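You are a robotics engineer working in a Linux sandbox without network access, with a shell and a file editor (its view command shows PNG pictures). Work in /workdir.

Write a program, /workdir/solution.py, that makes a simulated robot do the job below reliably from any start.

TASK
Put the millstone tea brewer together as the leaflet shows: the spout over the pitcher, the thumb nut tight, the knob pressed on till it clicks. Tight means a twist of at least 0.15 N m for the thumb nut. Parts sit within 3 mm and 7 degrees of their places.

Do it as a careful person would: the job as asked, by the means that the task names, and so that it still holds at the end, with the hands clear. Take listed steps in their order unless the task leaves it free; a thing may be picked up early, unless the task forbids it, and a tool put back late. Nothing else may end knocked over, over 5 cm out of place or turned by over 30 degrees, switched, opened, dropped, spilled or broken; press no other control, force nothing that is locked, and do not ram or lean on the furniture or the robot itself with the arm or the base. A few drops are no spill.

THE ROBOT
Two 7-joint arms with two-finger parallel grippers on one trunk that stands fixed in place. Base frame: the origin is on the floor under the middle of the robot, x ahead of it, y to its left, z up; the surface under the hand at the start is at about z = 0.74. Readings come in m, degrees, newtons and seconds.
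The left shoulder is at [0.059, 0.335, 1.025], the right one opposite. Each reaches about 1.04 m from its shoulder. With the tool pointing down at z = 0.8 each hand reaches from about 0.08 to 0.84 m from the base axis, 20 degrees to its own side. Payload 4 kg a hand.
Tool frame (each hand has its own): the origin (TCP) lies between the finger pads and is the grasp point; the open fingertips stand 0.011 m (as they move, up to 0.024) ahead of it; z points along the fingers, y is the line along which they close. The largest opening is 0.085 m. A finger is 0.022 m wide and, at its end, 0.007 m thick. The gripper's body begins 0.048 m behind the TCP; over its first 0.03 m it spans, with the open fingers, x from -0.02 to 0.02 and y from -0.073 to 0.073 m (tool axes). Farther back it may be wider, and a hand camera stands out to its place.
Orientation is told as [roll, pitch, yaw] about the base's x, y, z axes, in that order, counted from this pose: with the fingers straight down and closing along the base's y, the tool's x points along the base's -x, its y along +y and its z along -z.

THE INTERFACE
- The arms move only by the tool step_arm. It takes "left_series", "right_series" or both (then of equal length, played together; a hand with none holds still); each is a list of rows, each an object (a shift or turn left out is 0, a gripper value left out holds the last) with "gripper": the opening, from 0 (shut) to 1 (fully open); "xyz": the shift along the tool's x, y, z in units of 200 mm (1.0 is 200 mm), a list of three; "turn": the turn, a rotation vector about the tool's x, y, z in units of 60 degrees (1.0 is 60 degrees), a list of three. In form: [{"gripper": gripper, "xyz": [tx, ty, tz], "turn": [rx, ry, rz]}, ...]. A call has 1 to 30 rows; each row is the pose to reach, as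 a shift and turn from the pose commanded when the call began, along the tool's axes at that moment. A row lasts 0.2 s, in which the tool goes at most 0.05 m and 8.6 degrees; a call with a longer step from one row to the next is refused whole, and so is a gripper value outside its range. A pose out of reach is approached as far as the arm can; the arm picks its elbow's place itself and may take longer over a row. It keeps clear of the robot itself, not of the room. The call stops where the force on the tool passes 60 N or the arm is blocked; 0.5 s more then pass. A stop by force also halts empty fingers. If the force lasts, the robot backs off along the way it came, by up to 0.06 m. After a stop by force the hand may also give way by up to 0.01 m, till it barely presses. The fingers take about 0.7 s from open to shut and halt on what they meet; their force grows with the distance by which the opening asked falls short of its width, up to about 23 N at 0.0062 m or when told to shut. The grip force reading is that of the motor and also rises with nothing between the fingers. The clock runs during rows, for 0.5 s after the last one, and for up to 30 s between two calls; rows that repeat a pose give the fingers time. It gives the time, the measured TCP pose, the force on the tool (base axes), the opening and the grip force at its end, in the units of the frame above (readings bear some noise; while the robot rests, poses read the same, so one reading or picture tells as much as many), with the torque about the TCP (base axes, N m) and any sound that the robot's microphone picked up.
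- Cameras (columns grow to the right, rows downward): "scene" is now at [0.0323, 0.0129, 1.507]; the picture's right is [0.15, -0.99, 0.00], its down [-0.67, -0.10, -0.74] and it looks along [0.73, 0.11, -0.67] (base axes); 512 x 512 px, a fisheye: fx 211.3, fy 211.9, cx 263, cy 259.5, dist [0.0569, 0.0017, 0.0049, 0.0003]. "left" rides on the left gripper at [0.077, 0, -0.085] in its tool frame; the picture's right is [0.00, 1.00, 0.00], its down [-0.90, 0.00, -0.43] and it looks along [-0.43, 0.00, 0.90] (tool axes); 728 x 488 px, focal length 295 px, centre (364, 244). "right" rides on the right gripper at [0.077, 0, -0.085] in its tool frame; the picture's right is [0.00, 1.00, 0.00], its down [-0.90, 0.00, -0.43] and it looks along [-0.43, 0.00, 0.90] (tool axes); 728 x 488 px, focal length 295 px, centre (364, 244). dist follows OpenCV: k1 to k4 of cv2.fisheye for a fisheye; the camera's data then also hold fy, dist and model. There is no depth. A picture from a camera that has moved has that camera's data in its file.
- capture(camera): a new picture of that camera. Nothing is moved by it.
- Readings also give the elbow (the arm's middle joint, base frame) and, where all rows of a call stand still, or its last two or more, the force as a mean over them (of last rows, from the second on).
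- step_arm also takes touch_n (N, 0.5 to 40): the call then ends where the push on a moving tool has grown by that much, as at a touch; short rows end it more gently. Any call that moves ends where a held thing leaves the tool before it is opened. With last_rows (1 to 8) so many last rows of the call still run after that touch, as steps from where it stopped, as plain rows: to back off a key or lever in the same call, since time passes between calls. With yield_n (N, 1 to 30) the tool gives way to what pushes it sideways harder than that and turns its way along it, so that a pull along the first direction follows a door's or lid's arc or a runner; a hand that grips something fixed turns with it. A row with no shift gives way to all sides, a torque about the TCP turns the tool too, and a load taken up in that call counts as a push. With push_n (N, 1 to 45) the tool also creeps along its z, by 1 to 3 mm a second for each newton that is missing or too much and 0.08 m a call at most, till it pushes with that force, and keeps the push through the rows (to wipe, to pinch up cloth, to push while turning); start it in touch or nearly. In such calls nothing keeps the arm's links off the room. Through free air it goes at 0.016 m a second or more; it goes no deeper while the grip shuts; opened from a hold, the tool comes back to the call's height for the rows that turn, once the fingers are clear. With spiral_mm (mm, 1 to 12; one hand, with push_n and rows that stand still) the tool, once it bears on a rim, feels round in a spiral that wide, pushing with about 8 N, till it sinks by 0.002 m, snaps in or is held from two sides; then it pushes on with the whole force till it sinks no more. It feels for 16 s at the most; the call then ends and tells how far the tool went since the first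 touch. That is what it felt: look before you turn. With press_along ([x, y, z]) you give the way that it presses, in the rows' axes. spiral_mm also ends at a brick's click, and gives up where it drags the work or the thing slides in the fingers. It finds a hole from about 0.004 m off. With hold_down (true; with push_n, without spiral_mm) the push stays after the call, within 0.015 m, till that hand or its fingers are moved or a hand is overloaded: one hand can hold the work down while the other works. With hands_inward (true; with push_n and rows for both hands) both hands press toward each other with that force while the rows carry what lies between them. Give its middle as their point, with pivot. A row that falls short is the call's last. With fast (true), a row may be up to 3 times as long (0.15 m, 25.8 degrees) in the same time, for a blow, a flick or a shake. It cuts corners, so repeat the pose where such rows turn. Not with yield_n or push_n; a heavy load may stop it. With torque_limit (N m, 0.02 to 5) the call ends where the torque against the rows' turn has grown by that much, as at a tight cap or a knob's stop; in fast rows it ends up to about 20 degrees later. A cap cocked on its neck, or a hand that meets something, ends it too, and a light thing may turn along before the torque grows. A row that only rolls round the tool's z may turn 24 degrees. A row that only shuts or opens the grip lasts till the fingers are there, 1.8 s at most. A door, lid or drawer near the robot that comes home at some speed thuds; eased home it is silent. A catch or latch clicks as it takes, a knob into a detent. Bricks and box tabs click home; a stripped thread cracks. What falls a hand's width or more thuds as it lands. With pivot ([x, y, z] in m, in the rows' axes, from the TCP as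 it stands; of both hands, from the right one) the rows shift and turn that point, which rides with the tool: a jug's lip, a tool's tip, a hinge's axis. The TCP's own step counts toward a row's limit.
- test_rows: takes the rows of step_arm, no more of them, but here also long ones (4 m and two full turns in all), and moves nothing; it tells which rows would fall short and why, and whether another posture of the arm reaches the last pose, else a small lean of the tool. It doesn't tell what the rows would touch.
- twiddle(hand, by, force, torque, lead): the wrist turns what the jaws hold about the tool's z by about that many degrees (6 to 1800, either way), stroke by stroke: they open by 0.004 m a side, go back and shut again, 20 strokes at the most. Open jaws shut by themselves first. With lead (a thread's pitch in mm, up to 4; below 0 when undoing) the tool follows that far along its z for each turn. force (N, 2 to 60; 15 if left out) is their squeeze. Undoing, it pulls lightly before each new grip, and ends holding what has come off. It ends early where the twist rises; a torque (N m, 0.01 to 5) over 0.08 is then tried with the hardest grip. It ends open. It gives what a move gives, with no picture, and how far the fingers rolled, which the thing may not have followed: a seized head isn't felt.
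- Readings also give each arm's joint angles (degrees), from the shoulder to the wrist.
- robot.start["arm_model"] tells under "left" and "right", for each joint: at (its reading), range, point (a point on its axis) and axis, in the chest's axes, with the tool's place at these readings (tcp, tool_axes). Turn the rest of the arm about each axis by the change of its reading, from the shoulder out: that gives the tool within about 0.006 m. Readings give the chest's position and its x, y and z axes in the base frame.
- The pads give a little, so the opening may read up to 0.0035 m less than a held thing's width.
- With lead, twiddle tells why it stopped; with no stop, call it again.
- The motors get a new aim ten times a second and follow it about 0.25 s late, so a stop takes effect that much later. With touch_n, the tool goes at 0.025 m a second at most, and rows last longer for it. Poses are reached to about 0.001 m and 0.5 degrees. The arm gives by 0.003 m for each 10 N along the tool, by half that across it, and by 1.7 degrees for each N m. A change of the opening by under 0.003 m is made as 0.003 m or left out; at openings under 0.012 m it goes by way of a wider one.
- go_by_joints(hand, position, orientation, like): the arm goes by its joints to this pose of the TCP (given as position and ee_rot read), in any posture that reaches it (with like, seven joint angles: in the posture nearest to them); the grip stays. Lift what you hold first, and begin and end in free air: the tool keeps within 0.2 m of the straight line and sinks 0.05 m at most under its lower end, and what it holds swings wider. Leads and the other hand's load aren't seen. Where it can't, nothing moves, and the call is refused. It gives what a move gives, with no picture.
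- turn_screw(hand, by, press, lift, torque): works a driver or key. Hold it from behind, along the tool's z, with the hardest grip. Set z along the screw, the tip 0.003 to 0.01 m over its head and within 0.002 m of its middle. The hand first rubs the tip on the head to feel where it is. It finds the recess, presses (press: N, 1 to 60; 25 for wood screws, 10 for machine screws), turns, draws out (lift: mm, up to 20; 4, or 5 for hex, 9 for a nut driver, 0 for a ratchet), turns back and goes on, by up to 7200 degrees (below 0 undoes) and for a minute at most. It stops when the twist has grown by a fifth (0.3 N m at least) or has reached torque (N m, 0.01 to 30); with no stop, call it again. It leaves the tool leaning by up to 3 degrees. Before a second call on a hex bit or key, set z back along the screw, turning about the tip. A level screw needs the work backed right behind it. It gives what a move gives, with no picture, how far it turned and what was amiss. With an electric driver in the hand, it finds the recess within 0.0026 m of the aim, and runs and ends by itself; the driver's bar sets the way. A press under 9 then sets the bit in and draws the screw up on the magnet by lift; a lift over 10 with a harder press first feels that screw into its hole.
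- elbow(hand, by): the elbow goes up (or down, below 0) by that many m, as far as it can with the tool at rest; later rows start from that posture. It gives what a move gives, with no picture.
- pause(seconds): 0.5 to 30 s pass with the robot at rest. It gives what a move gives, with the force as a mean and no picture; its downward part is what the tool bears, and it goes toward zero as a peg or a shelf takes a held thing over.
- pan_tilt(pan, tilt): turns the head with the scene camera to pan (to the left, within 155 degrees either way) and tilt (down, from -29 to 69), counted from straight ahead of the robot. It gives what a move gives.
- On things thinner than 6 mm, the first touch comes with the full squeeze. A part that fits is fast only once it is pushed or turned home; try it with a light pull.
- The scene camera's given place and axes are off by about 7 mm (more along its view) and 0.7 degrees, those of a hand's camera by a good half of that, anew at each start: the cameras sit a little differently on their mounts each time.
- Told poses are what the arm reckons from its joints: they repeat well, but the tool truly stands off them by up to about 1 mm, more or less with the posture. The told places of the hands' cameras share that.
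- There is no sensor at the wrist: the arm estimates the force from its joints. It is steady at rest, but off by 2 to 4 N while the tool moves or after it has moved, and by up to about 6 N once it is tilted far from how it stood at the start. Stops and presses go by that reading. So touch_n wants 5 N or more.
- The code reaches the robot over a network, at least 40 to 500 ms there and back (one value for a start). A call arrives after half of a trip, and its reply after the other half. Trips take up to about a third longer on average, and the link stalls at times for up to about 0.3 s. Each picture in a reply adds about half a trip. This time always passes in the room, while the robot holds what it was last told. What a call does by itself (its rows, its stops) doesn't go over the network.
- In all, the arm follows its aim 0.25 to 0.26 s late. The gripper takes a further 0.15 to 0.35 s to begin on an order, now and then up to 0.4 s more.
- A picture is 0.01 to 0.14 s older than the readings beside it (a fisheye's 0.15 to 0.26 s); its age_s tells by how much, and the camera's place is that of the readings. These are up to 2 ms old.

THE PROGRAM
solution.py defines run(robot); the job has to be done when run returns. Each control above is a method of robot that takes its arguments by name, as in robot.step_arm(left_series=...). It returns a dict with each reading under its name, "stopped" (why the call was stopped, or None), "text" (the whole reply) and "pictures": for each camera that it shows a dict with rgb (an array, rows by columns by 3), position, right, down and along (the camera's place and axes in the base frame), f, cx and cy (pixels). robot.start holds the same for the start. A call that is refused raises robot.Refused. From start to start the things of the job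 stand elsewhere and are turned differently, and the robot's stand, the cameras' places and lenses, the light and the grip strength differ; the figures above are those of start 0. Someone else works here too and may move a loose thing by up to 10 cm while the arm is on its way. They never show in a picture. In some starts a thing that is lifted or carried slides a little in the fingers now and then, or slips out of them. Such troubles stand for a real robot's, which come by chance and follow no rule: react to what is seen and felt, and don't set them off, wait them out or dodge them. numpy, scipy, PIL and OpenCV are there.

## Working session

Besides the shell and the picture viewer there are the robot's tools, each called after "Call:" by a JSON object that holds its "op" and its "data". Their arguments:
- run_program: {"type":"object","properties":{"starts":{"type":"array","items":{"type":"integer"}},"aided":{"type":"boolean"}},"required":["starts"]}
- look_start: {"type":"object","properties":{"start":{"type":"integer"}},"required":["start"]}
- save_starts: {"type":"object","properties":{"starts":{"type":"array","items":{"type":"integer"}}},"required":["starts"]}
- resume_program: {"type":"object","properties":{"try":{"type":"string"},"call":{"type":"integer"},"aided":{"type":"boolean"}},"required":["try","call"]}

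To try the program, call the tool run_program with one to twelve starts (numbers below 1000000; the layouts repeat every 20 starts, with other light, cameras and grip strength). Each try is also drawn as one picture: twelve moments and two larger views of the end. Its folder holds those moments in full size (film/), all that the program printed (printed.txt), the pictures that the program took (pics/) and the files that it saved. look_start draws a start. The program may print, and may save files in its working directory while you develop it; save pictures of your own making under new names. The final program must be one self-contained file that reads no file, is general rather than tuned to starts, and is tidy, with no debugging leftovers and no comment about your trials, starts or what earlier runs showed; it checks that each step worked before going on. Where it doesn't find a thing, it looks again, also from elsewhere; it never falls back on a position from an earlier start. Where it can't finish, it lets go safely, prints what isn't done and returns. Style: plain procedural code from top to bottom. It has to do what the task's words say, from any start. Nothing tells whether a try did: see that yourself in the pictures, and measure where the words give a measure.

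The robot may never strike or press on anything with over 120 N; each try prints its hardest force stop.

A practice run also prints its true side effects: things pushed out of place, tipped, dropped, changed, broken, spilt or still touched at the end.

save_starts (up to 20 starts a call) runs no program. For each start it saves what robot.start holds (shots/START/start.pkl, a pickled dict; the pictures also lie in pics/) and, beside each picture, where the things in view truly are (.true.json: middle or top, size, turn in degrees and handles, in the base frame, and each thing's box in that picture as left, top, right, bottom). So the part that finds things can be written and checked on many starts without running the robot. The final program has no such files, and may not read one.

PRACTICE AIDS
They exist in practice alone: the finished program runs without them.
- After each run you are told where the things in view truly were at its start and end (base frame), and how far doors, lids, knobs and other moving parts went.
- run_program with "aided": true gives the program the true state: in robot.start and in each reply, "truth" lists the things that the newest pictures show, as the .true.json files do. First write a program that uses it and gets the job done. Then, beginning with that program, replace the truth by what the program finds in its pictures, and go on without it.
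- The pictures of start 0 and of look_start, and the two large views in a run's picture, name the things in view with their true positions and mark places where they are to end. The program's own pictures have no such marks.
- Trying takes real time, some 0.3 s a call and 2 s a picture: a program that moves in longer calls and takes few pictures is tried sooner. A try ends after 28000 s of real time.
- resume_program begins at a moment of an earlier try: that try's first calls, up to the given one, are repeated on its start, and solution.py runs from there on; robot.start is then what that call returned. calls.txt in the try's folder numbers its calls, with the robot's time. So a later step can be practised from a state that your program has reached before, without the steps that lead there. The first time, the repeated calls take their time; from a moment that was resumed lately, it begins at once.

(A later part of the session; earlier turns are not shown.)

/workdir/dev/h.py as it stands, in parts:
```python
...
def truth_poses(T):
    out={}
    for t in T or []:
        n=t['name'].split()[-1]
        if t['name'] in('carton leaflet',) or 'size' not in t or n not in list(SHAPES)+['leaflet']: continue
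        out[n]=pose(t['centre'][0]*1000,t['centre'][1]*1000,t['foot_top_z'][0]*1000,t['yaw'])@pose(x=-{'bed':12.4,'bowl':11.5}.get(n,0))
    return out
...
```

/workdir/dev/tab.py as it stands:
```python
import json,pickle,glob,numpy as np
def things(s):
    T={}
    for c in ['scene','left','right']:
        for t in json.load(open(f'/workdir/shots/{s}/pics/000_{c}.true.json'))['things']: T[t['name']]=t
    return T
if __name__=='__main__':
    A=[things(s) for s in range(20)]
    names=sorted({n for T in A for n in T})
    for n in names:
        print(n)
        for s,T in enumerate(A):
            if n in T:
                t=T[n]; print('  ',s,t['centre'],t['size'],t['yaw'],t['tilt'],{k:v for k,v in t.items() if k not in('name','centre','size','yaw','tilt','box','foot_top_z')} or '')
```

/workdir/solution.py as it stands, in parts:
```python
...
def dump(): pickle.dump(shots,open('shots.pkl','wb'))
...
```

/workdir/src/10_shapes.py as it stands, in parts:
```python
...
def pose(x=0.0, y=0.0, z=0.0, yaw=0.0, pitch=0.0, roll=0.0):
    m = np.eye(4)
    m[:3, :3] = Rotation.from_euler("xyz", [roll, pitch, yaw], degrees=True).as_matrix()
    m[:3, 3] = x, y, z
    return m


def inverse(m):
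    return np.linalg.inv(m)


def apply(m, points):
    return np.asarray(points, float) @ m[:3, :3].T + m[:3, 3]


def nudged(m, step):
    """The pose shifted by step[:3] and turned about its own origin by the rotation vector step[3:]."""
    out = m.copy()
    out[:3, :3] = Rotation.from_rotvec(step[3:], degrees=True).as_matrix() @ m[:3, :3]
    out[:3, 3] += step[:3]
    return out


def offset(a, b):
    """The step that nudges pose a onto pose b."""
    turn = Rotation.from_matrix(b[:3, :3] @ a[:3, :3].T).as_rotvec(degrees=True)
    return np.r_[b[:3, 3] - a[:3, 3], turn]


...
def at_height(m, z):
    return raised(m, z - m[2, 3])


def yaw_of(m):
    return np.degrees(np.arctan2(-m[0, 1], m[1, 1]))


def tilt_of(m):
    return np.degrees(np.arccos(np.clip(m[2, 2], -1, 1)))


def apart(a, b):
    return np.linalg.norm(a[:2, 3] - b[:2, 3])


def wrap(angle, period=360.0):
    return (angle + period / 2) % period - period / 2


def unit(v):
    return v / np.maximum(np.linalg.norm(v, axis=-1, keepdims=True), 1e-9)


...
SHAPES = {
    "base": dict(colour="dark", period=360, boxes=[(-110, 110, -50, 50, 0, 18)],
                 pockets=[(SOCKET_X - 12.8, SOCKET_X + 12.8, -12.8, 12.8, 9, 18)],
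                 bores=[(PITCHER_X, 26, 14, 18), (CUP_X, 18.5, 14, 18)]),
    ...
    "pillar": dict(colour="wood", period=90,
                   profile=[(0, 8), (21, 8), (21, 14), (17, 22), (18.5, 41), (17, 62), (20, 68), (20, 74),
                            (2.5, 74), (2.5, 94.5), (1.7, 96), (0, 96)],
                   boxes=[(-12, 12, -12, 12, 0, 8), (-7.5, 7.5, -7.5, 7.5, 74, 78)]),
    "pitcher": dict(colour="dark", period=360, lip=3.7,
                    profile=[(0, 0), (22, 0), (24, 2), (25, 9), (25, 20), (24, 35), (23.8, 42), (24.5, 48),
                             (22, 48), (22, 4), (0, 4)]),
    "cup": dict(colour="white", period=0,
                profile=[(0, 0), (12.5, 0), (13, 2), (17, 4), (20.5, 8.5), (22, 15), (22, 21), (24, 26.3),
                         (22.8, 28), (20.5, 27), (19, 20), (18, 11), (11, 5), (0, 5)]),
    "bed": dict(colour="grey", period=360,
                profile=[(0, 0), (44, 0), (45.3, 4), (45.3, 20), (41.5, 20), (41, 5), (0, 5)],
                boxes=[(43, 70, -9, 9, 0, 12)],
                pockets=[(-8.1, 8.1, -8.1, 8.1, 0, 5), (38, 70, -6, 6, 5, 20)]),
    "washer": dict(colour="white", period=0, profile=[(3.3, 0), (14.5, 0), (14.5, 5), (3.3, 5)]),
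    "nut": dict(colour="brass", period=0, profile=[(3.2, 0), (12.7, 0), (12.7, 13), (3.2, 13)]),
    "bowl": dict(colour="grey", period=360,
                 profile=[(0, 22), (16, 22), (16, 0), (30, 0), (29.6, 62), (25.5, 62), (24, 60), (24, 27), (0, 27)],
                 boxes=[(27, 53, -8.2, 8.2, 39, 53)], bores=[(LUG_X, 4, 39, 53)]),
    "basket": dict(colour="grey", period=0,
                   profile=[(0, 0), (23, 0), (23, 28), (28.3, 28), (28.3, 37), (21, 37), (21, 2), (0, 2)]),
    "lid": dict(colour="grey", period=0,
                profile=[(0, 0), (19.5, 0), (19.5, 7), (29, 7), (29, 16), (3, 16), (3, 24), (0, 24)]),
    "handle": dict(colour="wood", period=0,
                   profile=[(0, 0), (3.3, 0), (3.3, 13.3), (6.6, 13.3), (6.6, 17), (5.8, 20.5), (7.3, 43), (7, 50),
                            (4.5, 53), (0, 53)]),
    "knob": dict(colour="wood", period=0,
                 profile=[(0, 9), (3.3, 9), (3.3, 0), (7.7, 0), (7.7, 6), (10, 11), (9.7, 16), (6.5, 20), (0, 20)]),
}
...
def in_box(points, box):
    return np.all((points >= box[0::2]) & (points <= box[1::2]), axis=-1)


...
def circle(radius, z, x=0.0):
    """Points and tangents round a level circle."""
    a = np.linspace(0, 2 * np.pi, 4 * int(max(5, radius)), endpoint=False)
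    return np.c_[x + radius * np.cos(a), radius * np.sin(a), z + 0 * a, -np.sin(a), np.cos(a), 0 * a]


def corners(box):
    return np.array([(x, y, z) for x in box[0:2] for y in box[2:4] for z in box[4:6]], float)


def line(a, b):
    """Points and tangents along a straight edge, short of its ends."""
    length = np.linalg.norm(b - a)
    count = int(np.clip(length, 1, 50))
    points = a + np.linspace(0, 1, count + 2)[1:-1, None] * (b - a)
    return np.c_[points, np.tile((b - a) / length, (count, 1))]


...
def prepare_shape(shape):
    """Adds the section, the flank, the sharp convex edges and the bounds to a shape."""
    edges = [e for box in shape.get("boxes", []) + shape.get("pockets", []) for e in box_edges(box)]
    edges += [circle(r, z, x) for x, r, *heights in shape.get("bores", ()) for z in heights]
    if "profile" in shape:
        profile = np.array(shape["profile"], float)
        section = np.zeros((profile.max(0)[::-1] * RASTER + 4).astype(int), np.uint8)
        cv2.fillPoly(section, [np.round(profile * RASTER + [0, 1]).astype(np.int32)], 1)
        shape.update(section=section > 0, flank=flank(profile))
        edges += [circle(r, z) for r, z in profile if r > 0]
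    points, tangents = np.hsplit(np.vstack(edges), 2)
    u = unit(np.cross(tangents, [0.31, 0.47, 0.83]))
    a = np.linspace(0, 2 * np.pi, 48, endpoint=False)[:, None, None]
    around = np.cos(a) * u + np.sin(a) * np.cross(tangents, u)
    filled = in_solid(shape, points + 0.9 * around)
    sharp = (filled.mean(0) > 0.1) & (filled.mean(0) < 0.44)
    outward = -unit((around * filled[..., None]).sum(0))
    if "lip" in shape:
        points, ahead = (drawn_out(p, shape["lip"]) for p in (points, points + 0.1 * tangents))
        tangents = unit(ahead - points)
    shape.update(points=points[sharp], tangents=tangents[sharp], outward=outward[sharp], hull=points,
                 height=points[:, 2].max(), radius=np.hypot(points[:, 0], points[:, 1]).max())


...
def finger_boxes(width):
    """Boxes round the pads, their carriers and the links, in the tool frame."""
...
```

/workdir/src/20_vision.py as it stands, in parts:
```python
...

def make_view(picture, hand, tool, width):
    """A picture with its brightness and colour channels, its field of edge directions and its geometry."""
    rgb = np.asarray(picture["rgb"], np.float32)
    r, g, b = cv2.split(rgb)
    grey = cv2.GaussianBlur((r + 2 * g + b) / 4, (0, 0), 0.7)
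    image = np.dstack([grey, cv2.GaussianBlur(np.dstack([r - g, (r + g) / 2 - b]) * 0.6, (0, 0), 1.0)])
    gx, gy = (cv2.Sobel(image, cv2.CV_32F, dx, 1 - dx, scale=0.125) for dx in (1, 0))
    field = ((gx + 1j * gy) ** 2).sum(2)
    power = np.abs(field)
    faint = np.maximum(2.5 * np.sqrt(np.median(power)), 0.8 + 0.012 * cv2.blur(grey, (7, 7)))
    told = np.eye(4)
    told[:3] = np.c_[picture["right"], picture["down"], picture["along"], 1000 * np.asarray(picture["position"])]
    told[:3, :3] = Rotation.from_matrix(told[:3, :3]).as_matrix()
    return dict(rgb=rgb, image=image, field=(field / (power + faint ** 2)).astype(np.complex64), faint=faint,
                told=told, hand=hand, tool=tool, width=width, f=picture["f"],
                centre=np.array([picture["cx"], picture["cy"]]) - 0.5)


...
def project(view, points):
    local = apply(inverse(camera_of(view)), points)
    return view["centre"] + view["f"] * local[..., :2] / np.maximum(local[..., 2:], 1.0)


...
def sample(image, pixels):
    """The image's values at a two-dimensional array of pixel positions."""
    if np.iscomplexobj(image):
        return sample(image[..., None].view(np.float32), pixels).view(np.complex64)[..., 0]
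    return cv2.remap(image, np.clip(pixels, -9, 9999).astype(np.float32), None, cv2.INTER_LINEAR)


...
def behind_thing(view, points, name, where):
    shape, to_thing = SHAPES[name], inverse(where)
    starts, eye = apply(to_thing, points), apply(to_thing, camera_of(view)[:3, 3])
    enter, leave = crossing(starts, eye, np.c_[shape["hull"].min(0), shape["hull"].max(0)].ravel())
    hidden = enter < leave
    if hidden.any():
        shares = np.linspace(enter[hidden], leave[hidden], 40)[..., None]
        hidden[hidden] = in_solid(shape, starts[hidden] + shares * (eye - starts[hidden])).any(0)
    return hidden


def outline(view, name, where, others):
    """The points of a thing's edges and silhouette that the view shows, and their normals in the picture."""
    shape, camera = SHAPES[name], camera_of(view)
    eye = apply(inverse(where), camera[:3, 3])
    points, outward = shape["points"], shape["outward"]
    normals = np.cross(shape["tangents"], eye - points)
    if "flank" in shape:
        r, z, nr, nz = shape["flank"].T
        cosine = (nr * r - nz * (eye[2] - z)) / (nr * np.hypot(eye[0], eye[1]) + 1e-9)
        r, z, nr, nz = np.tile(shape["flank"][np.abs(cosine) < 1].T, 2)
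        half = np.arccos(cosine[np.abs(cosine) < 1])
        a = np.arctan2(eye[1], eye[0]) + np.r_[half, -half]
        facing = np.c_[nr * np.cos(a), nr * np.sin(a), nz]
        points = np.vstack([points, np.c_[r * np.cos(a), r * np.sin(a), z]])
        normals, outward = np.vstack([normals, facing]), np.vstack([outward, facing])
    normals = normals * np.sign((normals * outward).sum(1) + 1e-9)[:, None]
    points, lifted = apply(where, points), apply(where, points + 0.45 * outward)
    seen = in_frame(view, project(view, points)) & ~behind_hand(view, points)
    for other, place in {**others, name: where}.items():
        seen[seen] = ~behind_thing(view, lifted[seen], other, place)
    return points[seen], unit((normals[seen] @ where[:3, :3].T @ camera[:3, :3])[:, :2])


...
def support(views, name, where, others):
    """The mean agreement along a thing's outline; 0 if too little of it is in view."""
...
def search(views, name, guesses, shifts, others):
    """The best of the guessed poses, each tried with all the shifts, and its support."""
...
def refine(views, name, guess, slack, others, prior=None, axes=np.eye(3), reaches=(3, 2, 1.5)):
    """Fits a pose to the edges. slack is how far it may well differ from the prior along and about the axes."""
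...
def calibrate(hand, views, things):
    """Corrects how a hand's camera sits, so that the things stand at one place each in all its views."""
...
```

View /workdir/pics/z.png

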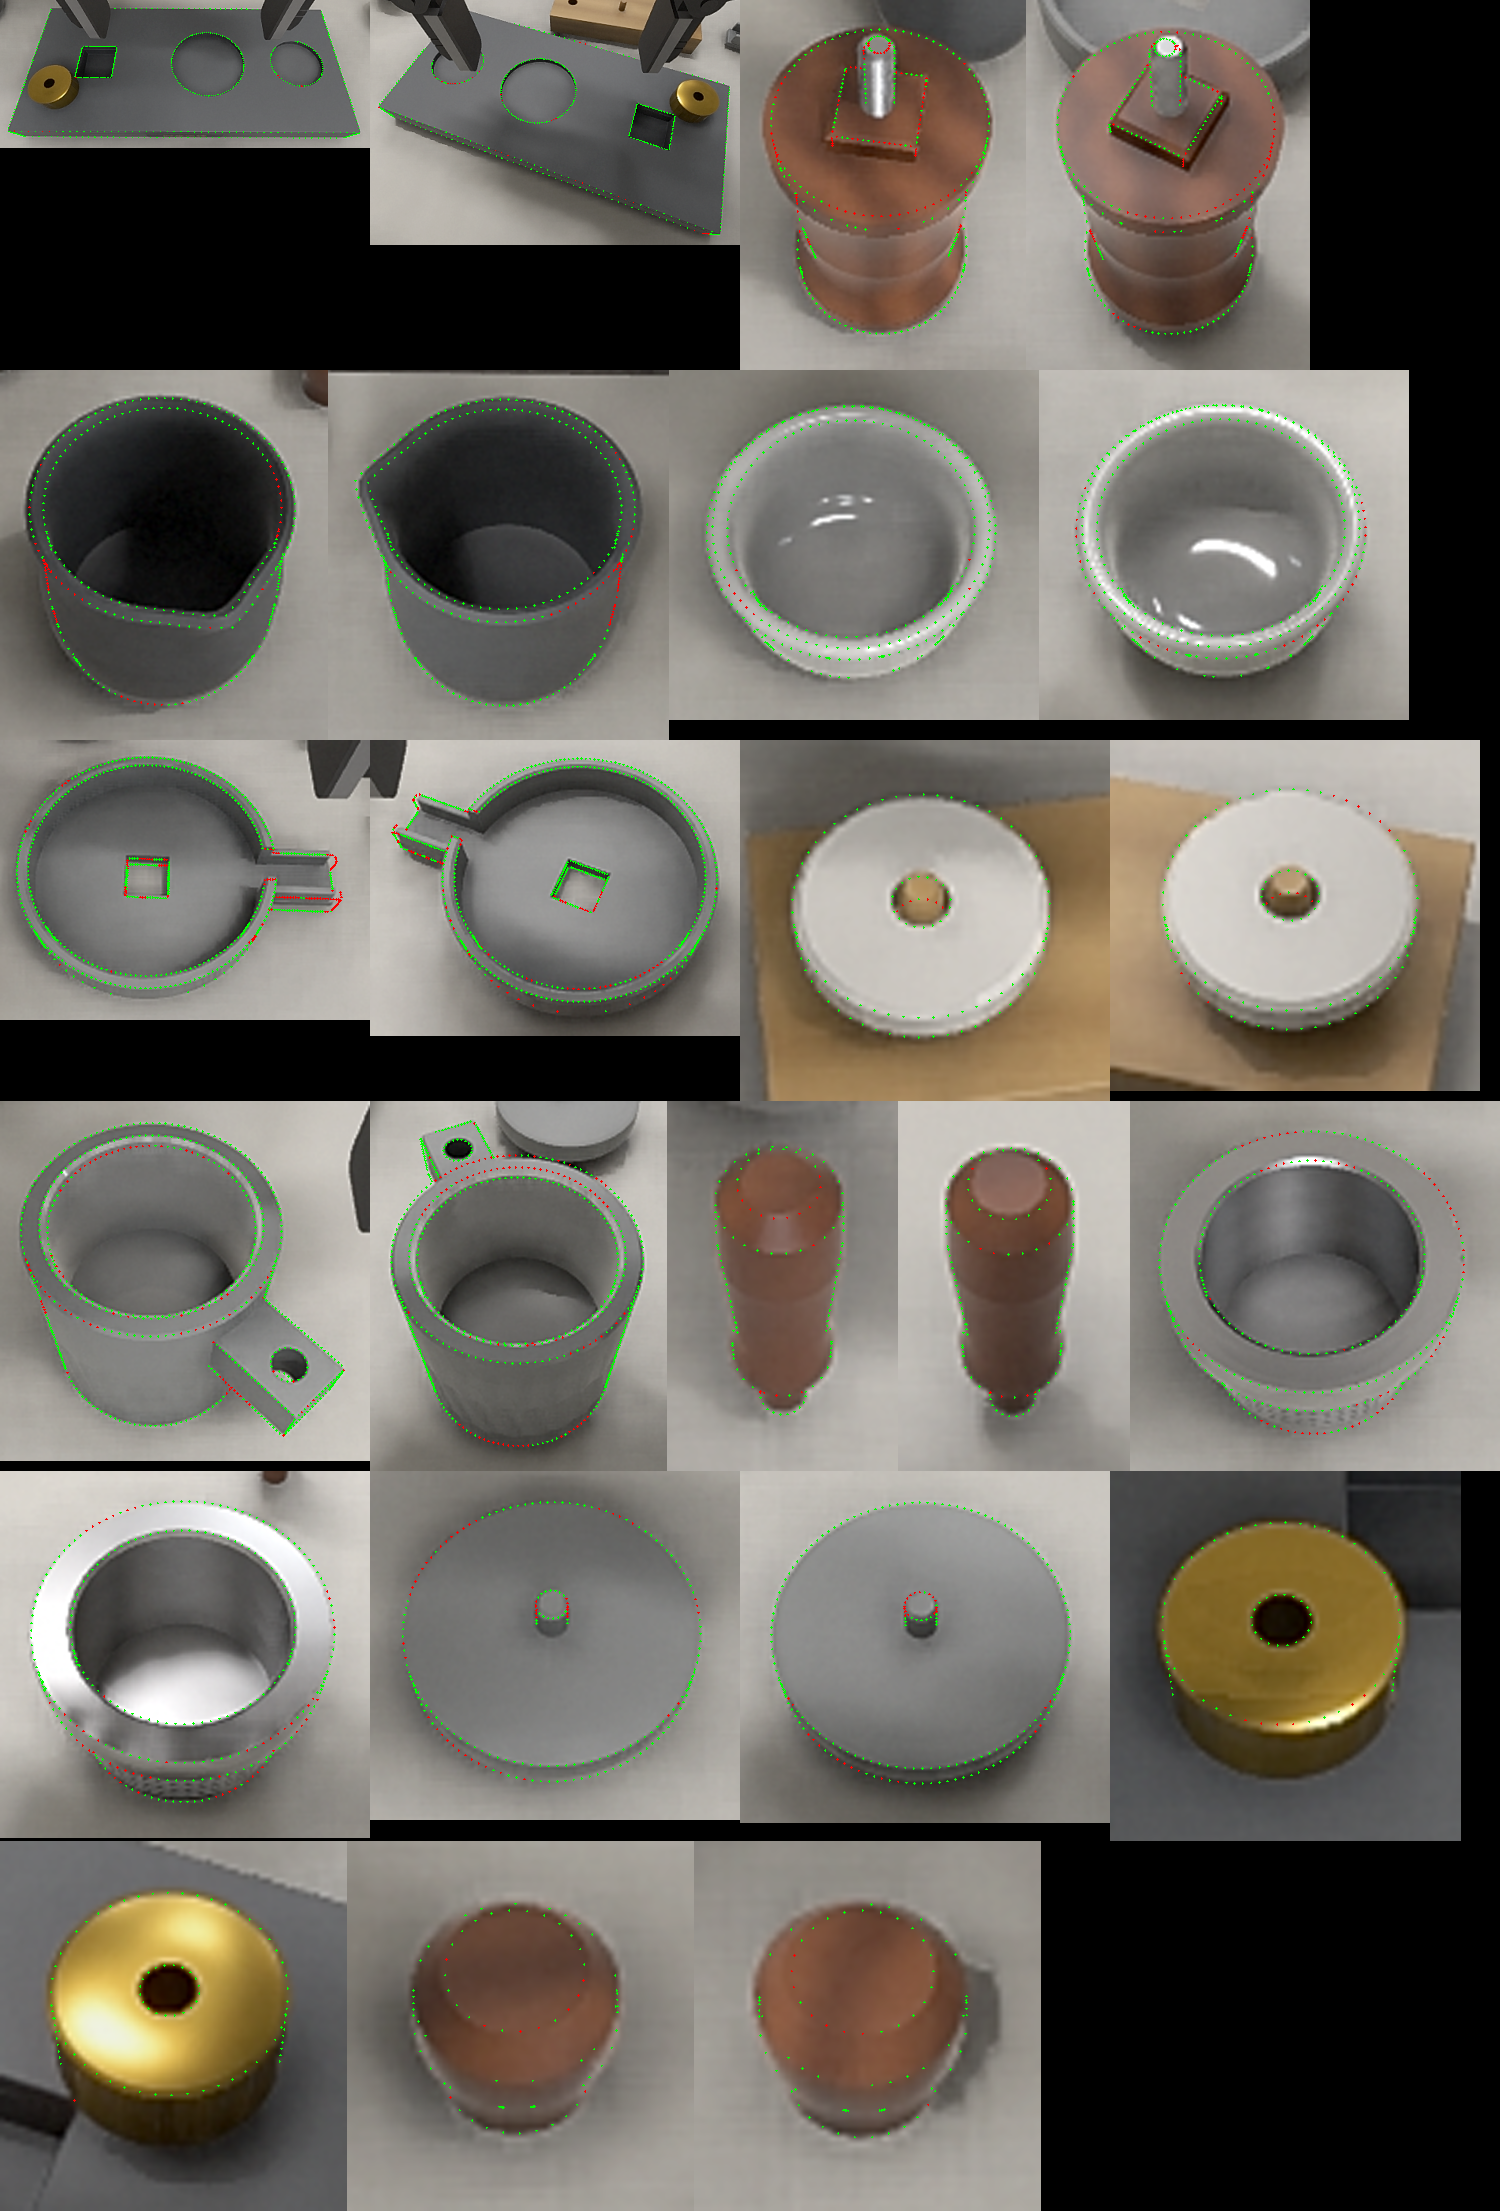

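```bash
cd /workdir; cat > dev/ed.py <<'E'
def sub(f,*pairs):
    import glob
    f=glob.glob(f'/workdir/src/{f}*.py')[0] if '/' not in f else f
    s=open(f).read()
    for a,b in zip(pairs[::2],pairs[1::2]):
        assert s.count(a)==1,(s.count(a),a)
        s=s.replace(a,b)
    open(f,'w').write(s)
def fn(f,name,text):
    import glob,re
    f=glob.glob(f'/workdir/src/{f}*.py')[0]
    s=open(f).read()
    m=re.search(r'^def '+name+r'\(.*?(?=\n\n\n|\n*\Z)',s,re.S|re.M); assert m,name
    s=s[:m.start()]+text.strip('\n')+s[m.end():] if text.strip() else s[:m.start()].rstrip('\n')+s[m.end():]
    open(f,'w').write(s)
E
cd dev; python3 - <<'E'
from ed import *
sub('10',"(-110, 110, -50, 50, 0, 18)","(-109.8, 109.8, -49.8, 49.8, 1.7, 18)",
"SOCKET_X - 12.8, SOCKET_X + 12.8, -12.8, 12.8, 9, 18","SOCKET_X - 13, SOCKET_X + 13, -13, 13, 9, 18",
"(0, 8), (21, 8), (21, 14), (17, 22), (18.5, 41), (17, 62), (20, 68), (20, 74),","(0, 7.5), (20.9, 7.5), (20.9, 14), (17, 22), (18.7, 41), (17.1, 62), (20.4, 67.6),",
"(2.5, 74), (2.5, 94.5), (1.7, 96)","(20.5, 73.8), (2.6, 73.8), (2.6, 94.5), (1.8, 96)",
"(-12, 12, -12, 12, 0, 8), (-7.5, 7.5, -7.5, 7.5, 74, 78)","(-12, 12, -12, 12, 0, 8), (-7.6, 7.6, -7.6, 7.6, 73, 78)",
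"(25, 9), (25, 20), (24, 35), (23.8, 42), (24.5, 48)","(25.2, 9), (25.4, 20), (24.4, 35), (23.9, 42), (24.7, 48)",
"(20.5, 8.5)","(20.7, 9)",
"(0, 0), (44, 0), (45.3, 4), (45.3, 20), (41.5, 20), (41, 5), (0, 5)","(0, 0), (44.5, 0.6), (45.5, 4), (45.4, 20), (41.9, 19.6), (41.5, 6), (0, 6)",
"[(43, 70, -9, 9, 0, 12)]","[(43, 69.8, -9, 9, 0, 5), (43, 67.5, -9, 9, 4, 12.5)]",
"(-8.1, 8.1, -8.1, 8.1, 0, 5), (38, 70, -6, 6, 5, 20)","(-8.3, 8.3, -8.3, 8.3, 0, 6), (40, 70, -6, 6, 5, 20)",
"(3.3, 0), (14.5, 0), (14.5, 5), (3.3, 5)","(3.4, 0), (14.4, 0), (14.5, 4.3), (3.4, 5.1)",
"(12.7, 0), (12.7, 13)","(12.8, 0), (12.9, 12.8)",
"(30, 0), (29.6, 62), (25.5, 62), (24, 60), (24, 27), (0, 27)]","(30, 0.4), (29.8, 61.6), (25.3, 62), (24, 60.3), (24, 27),\n                          (0, 27)]",
"-8.2, 8.2, 39, 53)], bores=[(LUG_X, 4, 39, 53)]","-8, 8, 39, 53.2)], bores=[(LUG_X, 4, 39, 53.2)]",
"(23, 28), (28.3, 28), (28.3, 37)","(23, 28.3), (28.3, 28.3), (28.1, 37.1)",
"(19.5, 7), (29, 7), (29, 16), (3, 16), (3, 24)","(19.5, 7.5), (29, 7.5), (29, 15.2), (3, 16.5), (2.9, 24)",
"(3.3, 13.3), (6.6, 13.3), (6.6, 17), (5.8, 20.5), (7.3, 43)","(3.3, 13.7), (6.7, 13.7), (6.7, 17), (5.9, 20.5), (7.4, 43)",
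"(3.3, 0), (3.3, 13.7)","(3.2, 0.4), (3.3, 13.7)","(4.5, 53), (0, 53)","(4.2, 53.3), (0, 53.3)",
"(9.7, 16), (6.5, 20)","(9.9, 16), (6.9, 20)")
sub('20',"""    gx, gy = (cv2.Sobel(image, cv2.CV_32F, dx, 1 - dx, scale=0.125) for dx in (1, 0))
    field = ((gx + 1j * gy) ** 2).sum(2)
""","    field = edge_field(image)\n",
"def make_view(",'''def edge_field(image):
    """Each pixel's gradient as a complex number, squared so that both sides of an edge count alike."""
    gx, gy = (cv2.Sobel(image, cv2.CV_32F, dx, 1 - dx, scale=0.125) for dx in (1, 0))
    return ((gx + 1j * gy) ** 2).sum(2)


def make_view(''',
"""    return dict(rgb=rgb, image=image, field=(field / (power + faint ** 2)).astype(np.complex64), faint=faint,
                told=told, hand=hand, tool=tool, width=width, f=picture["f"],
                centre=np.array([picture["cx"], picture["cy"]]) - 0.5)
""","""    view = dict(rgb=rgb, image=image, field=(field / (power + faint ** 2)).astype(np.complex64), faint=faint,
                told=told, hand=hand, tool=tool, width=width, f=picture["f"], free=np.ones_like(grey),
                centre=np.array([picture["cx"], picture["cy"]]) - 0.5)
    for box in finger_boxes(width) + PALM_BOXES:
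        pixels = project(view, apply(tool, corners(np.add(box, [-3, 3, -3, 3, 0, 3]))))
        cv2.fillConvexPoly(view["free"], cv2.convexHull(np.clip(pixels, -9999, 9999).astype(np.int32)), 0)
    low, high = np.percentile(grey[view["free"] > 0], [70, 92])
    view["white"] = rgb[(grey >= low) & (grey <= high)].mean(0)
    return view
""",
"""    for other, place in {**others, name: where}.items():
        seen[seen] = ~behind_thing(view, lifted[seen], other, place)
""","""    for other, place in {**others, name: where}.items():
        starts = lifted[seen] if other == name else points[seen] + [0, 0, 1]
        seen[seen] = ~behind_thing(view, starts, other, place)
""",
'np.c_[shape["hull"].min(0), shape["hull"].max(0)].ravel()','shape["bounds"]')
sub('10',"hull=points,\n","hull=points,\n                 bounds=np.c_[points.min(0), points.max(0)].ravel(),\n")
E
cat > ../src/30_find.py <<'E'


# ---------------------------------------------------------------- finding things

STANDING = (5, 5, 0.2, 0.05, 0.05, 10)
WORK_AREA = (150, 850, -450, 600)
LEAFLET_LEAN, LEAFLET_RULES, LEAFLET_LENGTH = 17.3, (13, 100, 187, 275), 306

# The level circles (radius, height) by which each part is first picked out.
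RINGS = {
    "pillar": [(20.5, 72), (20.9, 11)], "pitcher": [(24.7, 48), (25, 6)], "cup": [(23.5, 27)],
    "bed": [(45.4, 20), (41.9, 20)], "washer": [(14.5, 3), (3.4, 5)], "nut": [(12.9, 11), (3.2, 13)],
    "bowl": [(29.8, 62), (24.7, 61)], "basket": [(28.2, 36), (21, 37)], "lid": [(29, 14)],
    "handle": [(7.2, 47), (6.7, 15)], "knob": [(10, 13)],
}


def plan_points(area, z, step):
    x, y = np.meshgrid(np.arange(area[0], area[1], step), np.arange(area[2], area[3], step))
    return np.dstack([x, y, np.full(x.shape, z)])


def plan_edges(views, points):
    """The mean edge field of the views, redrawn from above on a level grid of points."""
    total, count = 0, 0.5
    for view in views:
        pixels = project(view, points)
        free = cv2.erode(sample(view["free"], pixels), np.ones((5, 5)))
        field = edge_field(cv2.GaussianBlur(sample(view["image"], pixels), (0, 0), 0.7))
        total = total + free * field / (np.abs(field) + 2 * sample(view["faint"], pixels) ** 2 + 1e-6)
        count = count + free
    return (total / count).astype(np.complex64)


def match_edges(field, edges, step):
    """How well level edges (points and tangents) agree with the field, for each place of their origin."""
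    half = int(np.abs(edges[:, :2]).max() / step) + 2
    kernel = np.zeros((2 * half + 1, 2 * half + 1), np.complex64)
    col, row = np.round(edges[:, :2] / step).astype(int).T + half
    np.add.at(kernel, (row, col), -(edges[:, 3] + 1j * edges[:, 4]) ** 2 / len(edges))
    return sum(cv2.filter2D(part(field).copy(), -1, part(kernel).copy(), borderType=cv2.BORDER_CONSTANT)
               for part in (np.real, np.imag))


def peaks(score, count):
    rows, cols = np.nonzero(score >= cv2.dilate(score, np.ones((11, 11))))
    order = np.argsort(-score[rows, cols])[:count]
    return list(zip(rows[order], cols[order]))


def ramp(value, none, full):
    return np.clip((value - none) / (full - none), 0, 1)


def likeness(view, pixels, colour):
    """How well the pixels fit a kind of colour, from 0 to 1, judged against the table's white."""
    r, g, b = np.moveaxis(np.log((sample(view["rgb"], pixels) + 6) / (view["white"] + 6)), -1, 0)
    tint = np.maximum(np.maximum(r, g), b) - np.minimum(np.minimum(r, g), b)
    if colour == "wood":
        return ramp(r - g, 0.1, 0.22) * ramp((r - g) - (g - b), -0.15, 0)
    if colour == "brass":
        return ramp(g - b, 0.15, 0.3) * ramp((g - b) - (r - g), -0.05, 0.08) * ramp(r - g, -0.05, 0.03)
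    if colour == "vivid":
        return ramp(tint, 0.25, 0.45)
    shade = {"dark": ramp(g, -0.3, -0.55), "grey": ramp(g, -1.5, -1.0), "white": ramp(g, -0.7, -0.35)}[colour]
    return ramp(tint, 0.45, 0.28) * shade


def plan_colour(views, points, colour):
    """The share of the views in which each point has that kind of colour."""
    total, count = 0, 0.1
    for view in views:
        pixels = project(view, points)
        free = sample(view["free"], pixels)
        total, count = total + free * likeness(view, pixels, colour), count + free
    return (total / count).astype(np.float32)


def colour_fit(views, name, where):
    hull = SHAPES[name]["hull"][::7]
    points = apply(where, hull + 0.25 * (hull.mean(0) - hull))
    return plan_colour(views, points[None], SHAPES[name]["colour"]).mean()


def belief(views, name, where, others):
    """How sure it is that the thing stands there: about 0.7 where it does, under 0.3 where it doesn't."""
    return support(views, name, where, others) * ramp(colour_fit(views, name, where), 0.05, 0.5)


def turns_of(name, where, step):
    return [where @ pose(yaw=a) for a in np.arange(0, max(SHAPES[name]["period"], 1), step)]


def find_slab(views, name, area):
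    """The best pose for the base or the holder, and the belief in it."""
    x0, x1, y0, y1, _, top = SHAPES[name]["boxes"][0]
    points = plan_points(area, TABLE + top, 3.0)
    field = plan_edges(views, points)
    tint = cv2.blur(plan_colour(views, points, SHAPES[name]["colour"]), (9, 9))
    rim = np.array([(x0, y0, 0), (x1, y0, 0), (x1, y1, 0), (x0, y1, 0)], float)
    yaws, scores = np.arange(0, 180, 3.0), []
    for yaw in yaws:
        c = apply(pose(yaw=yaw), rim)
        scores.append(tint * match_edges(field, np.vstack([line(c[k - 1], c[k]) for k in range(4)]), 3.0))
    found = []
    for cell in peaks(np.max(scores, 0), 3):
        for flip in range(0, SHAPES[name]["period"], 180):
            guess = pose(*points[cell][:2], TABLE, yaws[np.argmax([s[cell] for s in scores])] + flip)
            fits = [refine([view], name, guess, STANDING, {}, reaches=(7, 4, 2)) for view in views]
            found.append((guess, np.mean(sorted(belief([v], name, f, {}) for v, f in zip(views, fits))[-2:])))
    return max(found, key=lambda item: item[1])


def find_leaflet(views, base):
    """The leaflet's plane, from its ruled lines: a pose at its foot with x pointing into it and z up its face."""
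    fields = [cv2.GaussianBlur(v["field"][..., None].view(np.float32) * v["free"][..., None], (0, 0), 1.5)
              for v in views]
    rules = np.array([(0, y, z) for z in LEAFLET_RULES for y in np.linspace(-160, 160, 24)])
    best, best_score = None, -1.0
    for yaw in np.arange(-80, 80.1, 1.0):
        facing = pose(*base[:3, 3], yaw)
        planes = [facing @ pose(x=x, pitch=LEAFLET_LEAN) for x in np.arange(70, 300, 3.0)]
        points, total, count = np.array([apply(plane, rules) for plane in planes]), 0, 40
        for view, field in zip(views, fields):
            pixels = project(view, points)
            along = unit(project(view, points + facing[:3, 1]) - pixels) @ [1, -1j]
            paper = likeness(view, project(view, points - 6 * planes[0][:3, 2]), "white")
            total = total - (paper * (sample(field, pixels) @ [1, 1j] * along ** 2).real).sum(1)
            count = count + sample(view["free"], pixels).sum(1)
        if (total / count).max() > best_score:
            best, best_score = planes[(total / count).argmax()], (total / count).max()
    return best, best_score


def resting_heights(name, x, y):
    """The heights at which a loose part may rest there."""
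    things, heights = WORLD["things"], [TABLE]
    u, v, _ = apply(inverse(things["base"]), [x, y, TABLE])
    if abs(u) < 110 and abs(v) < 50:
        sunk = any(np.hypot(u - centre, v) < r + 2 - SHAPES[name]["radius"] for centre, r, *_ in SHAPES["base"]["bores"])
        heights = [TABLE + (14 if sunk else 18)]
    if "holder" in things and in_box(apply(inverse(things["holder"]), [x, y, TABLE + 1]), SHAPES["holder"]["bounds"]):
        heights = [TABLE + 18, TABLE + 26]
    return heights


def candidates(views, name, area, others):
    """Places in the area where the part may stand upright, each with the belief in it."""
    found = []
    for level in (0, 16, 26) if SHAPES[name]["radius"] < 15 else (0, 17):
        score = 0
        for radius, z in RINGS[name]:
            points = plan_points(area, TABLE + level + z, 2.0)
            tint = cv2.blur(plan_colour(views, points, SHAPES[name]["colour"]), (7, 7))
            score = score + match_edges(plan_edges(views, points), circle(radius, 0), 2.0) * tint
        cells = [c for c in peaks(score, 30)
                 if any(abs(z - TABLE - level) < 4 for z in resting_heights(name, *points[c][:2]))]
        for cell in cells[:5]:
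            z = min(resting_heights(name, *points[cell][:2]), key=lambda h: abs(h - TABLE - level))
            found.append((score[cell], pose(*points[cell][:2], z)))
    found.sort(key=lambda item: -item[0])
    fits = []
    for score, guess in found[:5]:
        if score > 0.5 * found[0][0]:
            where = refine(views, name, guess, STANDING, others, reaches=(3,))
            where, _ = search(views, name, turns_of(name, where, 8), np.zeros((1, 3)), {})
            where = refine(views, name, where, STANDING, others, reaches=(2.5, 1.5))
            fits.append((where, belief(views, name, where, others)))
    return fits


def overlaps(name, where, things):
    return any(apart(where, place) < RINGS[name][0][0] + RINGS[other][0][0] - 4
               for other, place in things.items() if other != name and other in RINGS)


def find_parts(views, names, area):
    """Enters those of the named parts that the views show, the surest first."""
    things = WORLD["things"]
    for name in names:
        things.pop(name, None)
    found = [(sure, name, where) for name in names for where, sure in candidates(views, name, area, things)]
    for sure, name, where in sorted(found, key=lambda item: -item[0]):
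        if sure > 0.4 and name not in things and not overlaps(name, where, things):
            things[name] = where
E
cat > ../src/40_motion.py <<'E'


# ---------------------------------------------------------------- moving the arms

DOWN = np.diag([-1.0, 1.0, -1.0, 1.0])
SIDE = {"left": 1, "right": -1}
FULL_OPENING = 85.0
HIGH = 1090.0
WRIST_LENGTH, ARM_REACH = 310.0, 724.0


class Trouble(Exception):
    """A step did not work."""


def call(control, **arguments):
    """Runs one of the robot's controls and keeps its readings."""
    WORLD["last"] = getattr(WORLD["robot"], control)(**arguments)
    return WORLD["last"]


def tool_of(hand):
    roll, pitch, yaw = WORLD["last"][hand + "_ee_rot"]
    return pose(*1000 * np.array(WORLD["last"][hand + "_position"]), yaw, pitch, roll) @ DOWN


def width_of(hand):
    return 1000 * WORLD["last"][hand + "_grip_width"]


def upright(x, y, z, yaw):
    """The tool pose with the fingers straight down."""
    return pose(x, y, z, yaw) @ DOWN


def look(hand):
    call("pause", seconds=0.5)
    picture = WORLD["robot"].capture(camera=hand)["pictures"][hand]
    return make_view(picture, hand, tool_of(hand), width_of(hand))


def row_for(start, goal):
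    shift, turn = offset(start, goal).reshape(2, 3) @ start[:3, :3]
    return {"xyz": (shift / 200).tolist(), "turn": (turn / 60).tolist()}


def follow(hand, poses, **options):
    """Moves through the poses, one a row. Returns the last reply; a stop ends the way."""
    for first in range(0, len(poses), 20):
        start = tool_of(hand)
        rows = [row_for(start, goal) for goal in poses[first:first + 20]]
        reply = call("step_arm", **{hand + "_series": rows}, **options)
        if reply["stopped"] or "out of reach" in reply["text"]:
            break
    return reply


def between(start, goal, step=30.0, yaw_turn=None):
    """Poses from start to goal, at most step mm and 7 degrees apart, turning about the vertical by yaw_turn."""
    yaw_turn = wrap(yaw_of(goal) - yaw_of(start)) if yaw_turn is None else yaw_turn
    spin = np.r_[np.zeros(5), yaw_turn]
    rest = offset(start, nudged(goal, -spin))
    count = int(max(np.linalg.norm(rest[:3]) / step, (abs(yaw_turn) + np.linalg.norm(rest[3:])) / 7)) + 1
    return [nudged(nudged(start, rest * k / count), spin * k / count) for k in range(1, count + 1)]


def move(hand, goal, step=30.0, **options):
    return follow(hand, between(tool_of(hand), goal, step), **options)


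def set_opening(hand, width):
    row = {"gripper": float(np.clip(width / FULL_OPENING, 0, 1))}
    return call("step_arm", **{hand + "_series": [row, row]})


def shoulder_of(hand):
    return np.array([59.0, 335.0 * SIDE[hand], 1025.0])


def bearing_of(hand, tool):
    x, y, _ = apply(tool, [0, 0, -WRIST_LENGTH]) - shoulder_of(hand)
    return np.degrees(np.arctan2(y, x))


def winding(hand, tool):
    """How far the wrist is wound from the middle of its range at this tool pose."""
    return wrap(yaw_of(tool) - bearing_of(hand, tool) - 150 * SIDE[hand])


def winding_now(hand):
    by_joint = -SIDE[hand] * WORLD["last"][hand + "_joint angles"][6]
    return by_joint + wrap(winding(hand, tool_of(hand)) - by_joint)


def spare_reach(hand, tool):
    """By how many mm the tool pose lies within the arm's reach and the bend of its wrist."""
    to_wrist = apply(tool, [0, 0, -WRIST_LENGTH]) - shoulder_of(hand)
    span = np.linalg.norm(to_wrist)
    forearm = np.degrees(np.arccos(np.clip((span ** 2 + 314 ** 2 - 421 ** 2) / (2 * 314 * span), -1, 1)))
    bend = np.degrees(np.arccos(np.clip(to_wrist @ tool[:3, 2] / span, -1, 1))) - forearm
    return min(ARM_REACH - span, span - 275, 5 * (108 - bend))


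def obstacles(without=()):
    """Points on everything that the hand has to keep off."""
    held = [load["name"] for load in WORLD["load"].values()]
    clouds = [apply(where, SHAPES[name]["hull"][::2]) for name, where in WORLD["things"].items()
              if name not in without and name not in held]
    return np.vstack(clouds + WORLD["scenery"])


def clearance(tool, boxes, cloud):
    """The least distance between boxes that ride with the tool and a cloud of points, up to 50 mm."""
    boxes, points = np.array(boxes, float), apply(inverse(tool), cloud)
    low, high = boxes[:, 0::2], boxes[:, 1::2]
    points = points[np.all((points > low.min(0) - 50) & (points < high.max(0) + 50), axis=1), None]
    gaps = np.maximum(low - points, points - high)
    return (np.linalg.norm(np.maximum(gaps, 0), axis=2) + np.minimum(gaps.max(2), 0)).min(initial=50.0)


def hand_boxes(width, load=None):
    boxes = finger_boxes(width) + PALM_BOXES + WRIST_BOXES
    if load:
        points = apply(load["grip"], SHAPES[load["name"]]["hull"])
        boxes.append(np.c_[points.min(0), points.max(0)].ravel())
    return boxes


def routes(hand, goal):
    """Ways to the goal: up, across and down, ever higher, and with the turn made ever nearer to the robot."""
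    start = tool_of(hand)
    turn = winding(hand, goal) + bearing_of(hand, goal) - winding_now(hand) - bearing_of(hand, start)
    step = 25.0 if hand in WORLD["load"] else 40.0
    low, high = sorted([start[2, 3], goal[2, 3]])
    for back in (None, 0, 70, 140):
        for z in np.r_[np.arange(high, max(high + 1, 1060), 20), np.arange(high - 20, low - 20, -20)]:
            a, b = at_height(start, max(z, start[2, 3])), at_height(goal, max(z, goal[2, 3]))
            if back is None:
                across = between(a, b, step, turn)
            else:
                via = (a[:3, 3] + b[:3, 3]) / 2 - back * WORLD["facing"][:3, 0]
                c, d = (at_height(pose(*(via - m[:3, 3])) @ m, max(z, high)) for m in (a, b))
                across = between(a, c, step) + between(c, d, step, turn) + between(d, b, step)
            yield between(start, a, 20), across, between(b, goal, 20)


def travel(hand, goal):
    """Takes the hand, and what it holds, to the goal without touching anything."""
    make_room(hand)
    boxes, cloud = hand_boxes(width_of(hand), WORLD["load"].get(hand)), obstacles()
    at_ends = min(clearance(tool_of(hand), boxes, cloud), clearance(goal, boxes, cloud), 8)
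    for up, across, down in routes(hand, goal):
        if (all(spare_reach(hand, m) > -3 for m in up[-1:] + across + down)
                and all(clearance(m, boxes, cloud) > (12 if apart(m, goal) > 30 < apart(m, up[0]) else at_ends - 1)
                        for m in across)):
            reply = follow(hand, up + across + down)
            if reply["stopped"] or np.abs(offset(tool_of(hand), goal)).max() > 6:
                raise Trouble(f"the {hand} hand did not arrive: {reply['stopped'] or 'out of reach'}")
            return
    raise Trouble(f"the {hand} hand has no clear way")


def rest_pose(hand):
    return upright(270, 520 * SIDE[hand], HIGH, 90 * SIDE[hand])


def make_room(hand):
    """Only one hand is over the table at a time: the other goes to rest at its side."""
    other = WORLD["working"]
    if other not in (hand, None):
        travel(other, rest_pose(other))
    WORLD["working"] = hand


def viewpoint(point, height, yaw, behind=30.0):
    """The tool pose, that high over a point, whose camera stands that far short of the point."""
    return upright(*point[:2], point[2] + height, yaw) @ pose(x=behind - 77)


def can_stand(hand, tool, margin=15.0):
    boxes = hand_boxes(width_of(hand), WORLD["load"].get(hand))
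    return spare_reach(hand, tool) > 0 and clearance(tool, boxes, obstacles()) > margin
E
cat > ../src/50_survey.py <<'E'


# ---------------------------------------------------------------- looking over the table

PARTS = ("pillar", "pitcher", "cup", "bed", "washer", "nut", "bowl", "basket", "lid", "handle", "knob")


def find_base():
    """Looks down from above the leaflet's top till the base and the leaflet's plane are found."""
    views = []
    for hand in HANDS:
        move(hand, at_height(tool_of(hand), HIGH - 20))
    for spots in ([(450, 200), (400, 0)], [(330, 100), (520, 300), (400, 420)]):
        for hand in reversed(HANDS):
            for x, y in spots[:1] if hand == "right" and not views else spots:
                travel(hand, upright(x, y * SIDE[hand] - (100 if hand == "right" else 0), HIGH, 0))
                views.append(look(hand))
        base, sure = find_slab(views, "base", WORK_AREA)
        if sure > 0.45:
            break
    else:
        raise Trouble("the base is not in sight")
    leaflet, _ = find_leaflet(views, base)
    face = [(-4, y, z) for y in np.arange(-700, 500, 10) for z in np.linspace(0, LEAFLET_LENGTH + 6, 30)]
    WORLD["scenery"].append(apply(leaflet, face))
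    WORLD["facing"] = pose(*base[:3, 3], yaw_of(leaflet))
    WORLD["things"]["base"] = base


def tour(hand):
    """Views of the base and what stands round it, from several sides; they also calibrate the hand's camera."""
    facing, views = WORLD["facing"], []
    for x, y, yaw in ((-60, 170, 0), (-60, 0, 0), (-60, -170, 20), (-20, -150, 90), (-70, -60, 180), (-50, 120, 250)):
        spot, yaw = apply(facing, [x, y * SIDE[hand], 0]), yaw_of(facing) + yaw * SIDE[hand]
        inward = unit(np.r_[[380, 100 * SIDE[hand]] - spot[:2], 0])
        tools = (viewpoint(spot + pull * inward, 190, yaw, behind=60) for pull in range(0, 300, 20))
        tool = next((t for t in tools if can_stand(hand, t, 25) and spare_reach(hand, t) > 25), None)
        if tool is not None:
            travel(hand, tool)
            views.append(look(hand))
    placed = {"base": WORLD["things"]["base"]}
    calibrate(hand, views, placed)
    WORLD["things"].update(placed)
    WORLD["calibrated"].add(hand)
    return views


def begin(robot):
    for shape in SHAPES.values():
        prepare_shape(shape)
    WORLD.update(robot=robot, last=robot.start, mount={hand: np.eye(4) for hand in HANDS}, calibrated=set(),
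                 things={}, load={}, scenery=[np.zeros((0, 3))], facing=np.eye(4), working=None, done=[])
E
cat > hooks.py <<'E'


# ======== development hooks
import pickle as _pk, time as _time, traceback as _tb
np.set_printoptions(suppress=True, linewidth=200, precision=2)
_LOG = dict(views=[], calls=[], marks=[])
_TRUTH = {}
def _truth(r):
    for t in r.get('truth') or []:
        n = t['name'].split()[-1]
        if n in SHAPES and 'size' in t: _TRUTH[n] = t
_call = call
def call(control, **a):
    r = _call(control, **a); _truth(r); _LOG['n'] = _LOG.get('n', 0) + 1
    extra = [l for l in r['text'].split('\n') if not l.startswith(('left_', 'right_', 'chest', 'head', 'clock', 'left joints', 'right joints'))]
    _LOG['calls'].append((_LOG['n'], control, {k: v for k, v in a.items() if 'series' not in k}, {k: v for k, v in r.items() if k not in ('pictures',)}))
    if extra:
        h = WORLD['working'] or 'left'
        print('   #%d' % _LOG['n'], control, {k: v for k, v in a.items() if 'series' not in k}, r[h + '_position'], r[h + '_wrist_force'], r[h + '_wrist_torque'], r[h + '_grip_width'], ' | '.join(extra).replace("; the commanded pose now lies on the row's line, as far along as the tool got", '').replace('the force on the tool changed by as much as was asked', 'touch'))
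    return r
def look(hand):
    call("pause", seconds=0.5)
    r = WORLD["robot"].capture(camera=hand); _truth(r); _LOG['n'] += 1
    pic = r["pictures"][hand]
    _LOG['views'].append(dict(n=_LOG['n'], pic={k: v for k, v in pic.items() if k != 'rgb'}, hand=hand, tool=tool_of(hand), width=width_of(hand), truth=r.get('truth'),
        tag='<'.join(f.name for f in _tb.extract_stack()[-2:-5:-1]), things=dict(WORLD['things']), load={h: dict(l) for h, l in WORLD['load'].items()}, mount=dict(WORLD['mount']), done=list(WORLD['done'])))
    return make_view(pic, hand, tool_of(hand), width_of(hand))
def dbg(*a):
    print('#%d v%d' % (_LOG.get('n', 0), len(_LOG['views']) - 1), *[np.r_[x[:3, 3], yaw_of(x), tilt_of(x)] if getattr(x, 'shape', 0) == (4, 4) else round(float(x), 2) if isinstance(x, (float, np.floating)) else x for x in a])
def mark(tag):
    _LOG['marks'].append((tag, _LOG.get('n', 0), _pk.dumps({k: v for k, v in WORLD.items() if k not in ('robot', 'last')}))); dbg('MARK', tag, WORLD['last']['clock'])
_run = run
def run(robot):
    _truth(robot.start); t = _time.time()
    try: _run(robot)
    finally:
        _LOG['world'] = {k: v for k, v in WORLD.items() if k not in ('robot', 'last')}
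        _pk.dump(_LOG, open('log.pkl', 'wb')); _OUT.close(); _print('real', round(_time.time() - t), 'cpu', round(_time.process_time()), 'done', len(WORLD['done']))
_OUT = open('dbg.txt', 'w'); _print = print
def print(*a): _print(*a, file=_OUT, flush=True)
E
cat >> h.py <<'E'
def dbg(*a): print(*[np.r_[x[:3, 3], yaw_of(x), tilt_of(x)] if getattr(x, 'shape', 0) == (4, 4) else round(float(x), 2) if isinstance(x, (float, np.floating)) else x for x in a])
def rundir(k): return glob.glob(f'/workdir/runs/{int(k):03d}_*')[0]
def load(d):
    d=d if '/' in str(d) else rundir(d)
    L=pickle.load(open(d+'/log.pkl','rb'))
    F=sorted([f for f in glob.glob(d+'/pics/*.png')],key=lambda f:int(f.split('/')[-1].split('_')[0]))[-len(L['views']):]
    for v,f in zip(L['views'],F): v['file']=f
    WORLD.update(L['world']); return L
def getview(s): return make_view(dict(s['pic'],rgb=cv2.imread(s['file'])[:,:,::-1].copy()),s['hand'],s['tool'],s['width'])
E
cat > /tmp/main.py <<'E'
def run(robot):
    begin(robot); find_base(); dbg(WORLD['things']['base'],WORLD['facing']); tour('left'); dbg(WORLD['things']['base'],_TRUTH['base'],offset(np.eye(4),WORLD['mount']['left']))
E
cd ..; cat src/*.py /tmp/main.py dev/hooks.py > solution.py
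cat > dev/t4.py <<'E'
from h import *
from tab import things
for s in range(20):
    d=pickle.load(open(f'/workdir/shots/{s}/start.pkl','rb')); WORLD['last']=d
    V=[make_view(d['pictures'][h],h,tool_of(h),width_of(h)) for h in HANDS]; T=truth_poses(things(s).values()); t=time.time()
    b,sure=find_slab(V,'base',WORK_AREA); t1=time.time(); l,sc=find_leaflet(V,b)
    dbg(s,offset(T['base'],b)[[0,1,5]],sure,t1-t,time.time()-t1,sc,*([apply(inverse(T['leaflet']),l[:3,3])[0]*0+apply(inverse(T['leaflet']),l[:3,3])[1]+69,wrap(yaw_of(l)-yaw_of(T['leaflet'])-90)] if 'leaflet' in T else [l]),things(s).get('carton leaflet',{}).get('centre',''))
E
python3 dev/t4.py
```

```text
0 [-3. -2.  0.] 0.76 0.61 0.65 0.32 [697.  207.  740.   -0.   17.3] 
1 [5. 0. 1.] 0.8 0.61 0.59 0.33 5.26 2.0 
2 [ 5.  6. -1.] 0.65 0.6 0.63 0.23 4.8 -3.0 
3 [-1. -2.  1.] 0.68 0.57 0.58 0.33 4.0 0.0 
4 [-2. -4. -0.] 0.81 0.56 0.57 0.3 [645.92 196.36 740.    -2.    17.3 ] 
5 [-2.  2.  1.] 0.73 0.56 0.56 0.34 -1.0 0.0 
6 [-3. -1. -2.] 0.62 0.52 0.61 0.31 -4.0 0.0 
7 [-6.  5. -2.] 0.73 0.55 0.59 0.38 1.13 0.0 
8 [6. 1. 1.] 0.51 0.53 0.62 0.32 2.97 -1.0 
9 [ 1.  0. -0.] 0.46 0.54 0.6 0.31 3.0 0.0 [0.625, -0.545, 0.886]
10 [ 1. -2. -0.] 0.72 0.54 0.61 0.21 -3.81 -6.0 
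11 [4. 0. 1.] 0.82 0.57 0.62 0.38 4.0 0.0 
12 [ 1. -3. -2.] 0.77 0.58 0.61 0.32 2.69 0.0 
13 [-1.  3.  0.] 0.77 0.55 0.59 0.31 3.65 0.0 
14 [-7. -2. -0.] 0.69 0.53 0.59 0.3 -2.81 -1.0 
15 [ 7. -8.  2.] 0.61 0.54 0.61 0.35 0.0 0.0 
16 [  4. -11.  -0.] 0.72 0.59 0.59 0.34 5.98 1.0 
17 [-2.  4. -0.] 0.8 0.61 0.59 0.37 -4.19 -3.0 
18 [-2. -3. -1.] 0.62 0.56 0.58 0.32 1.98 -1.0 [0.625, -0.595, 0.886]
19 [-4. -4.  1.] 0.73 0.57 0.59 0.24 1.82 -3.0 
```

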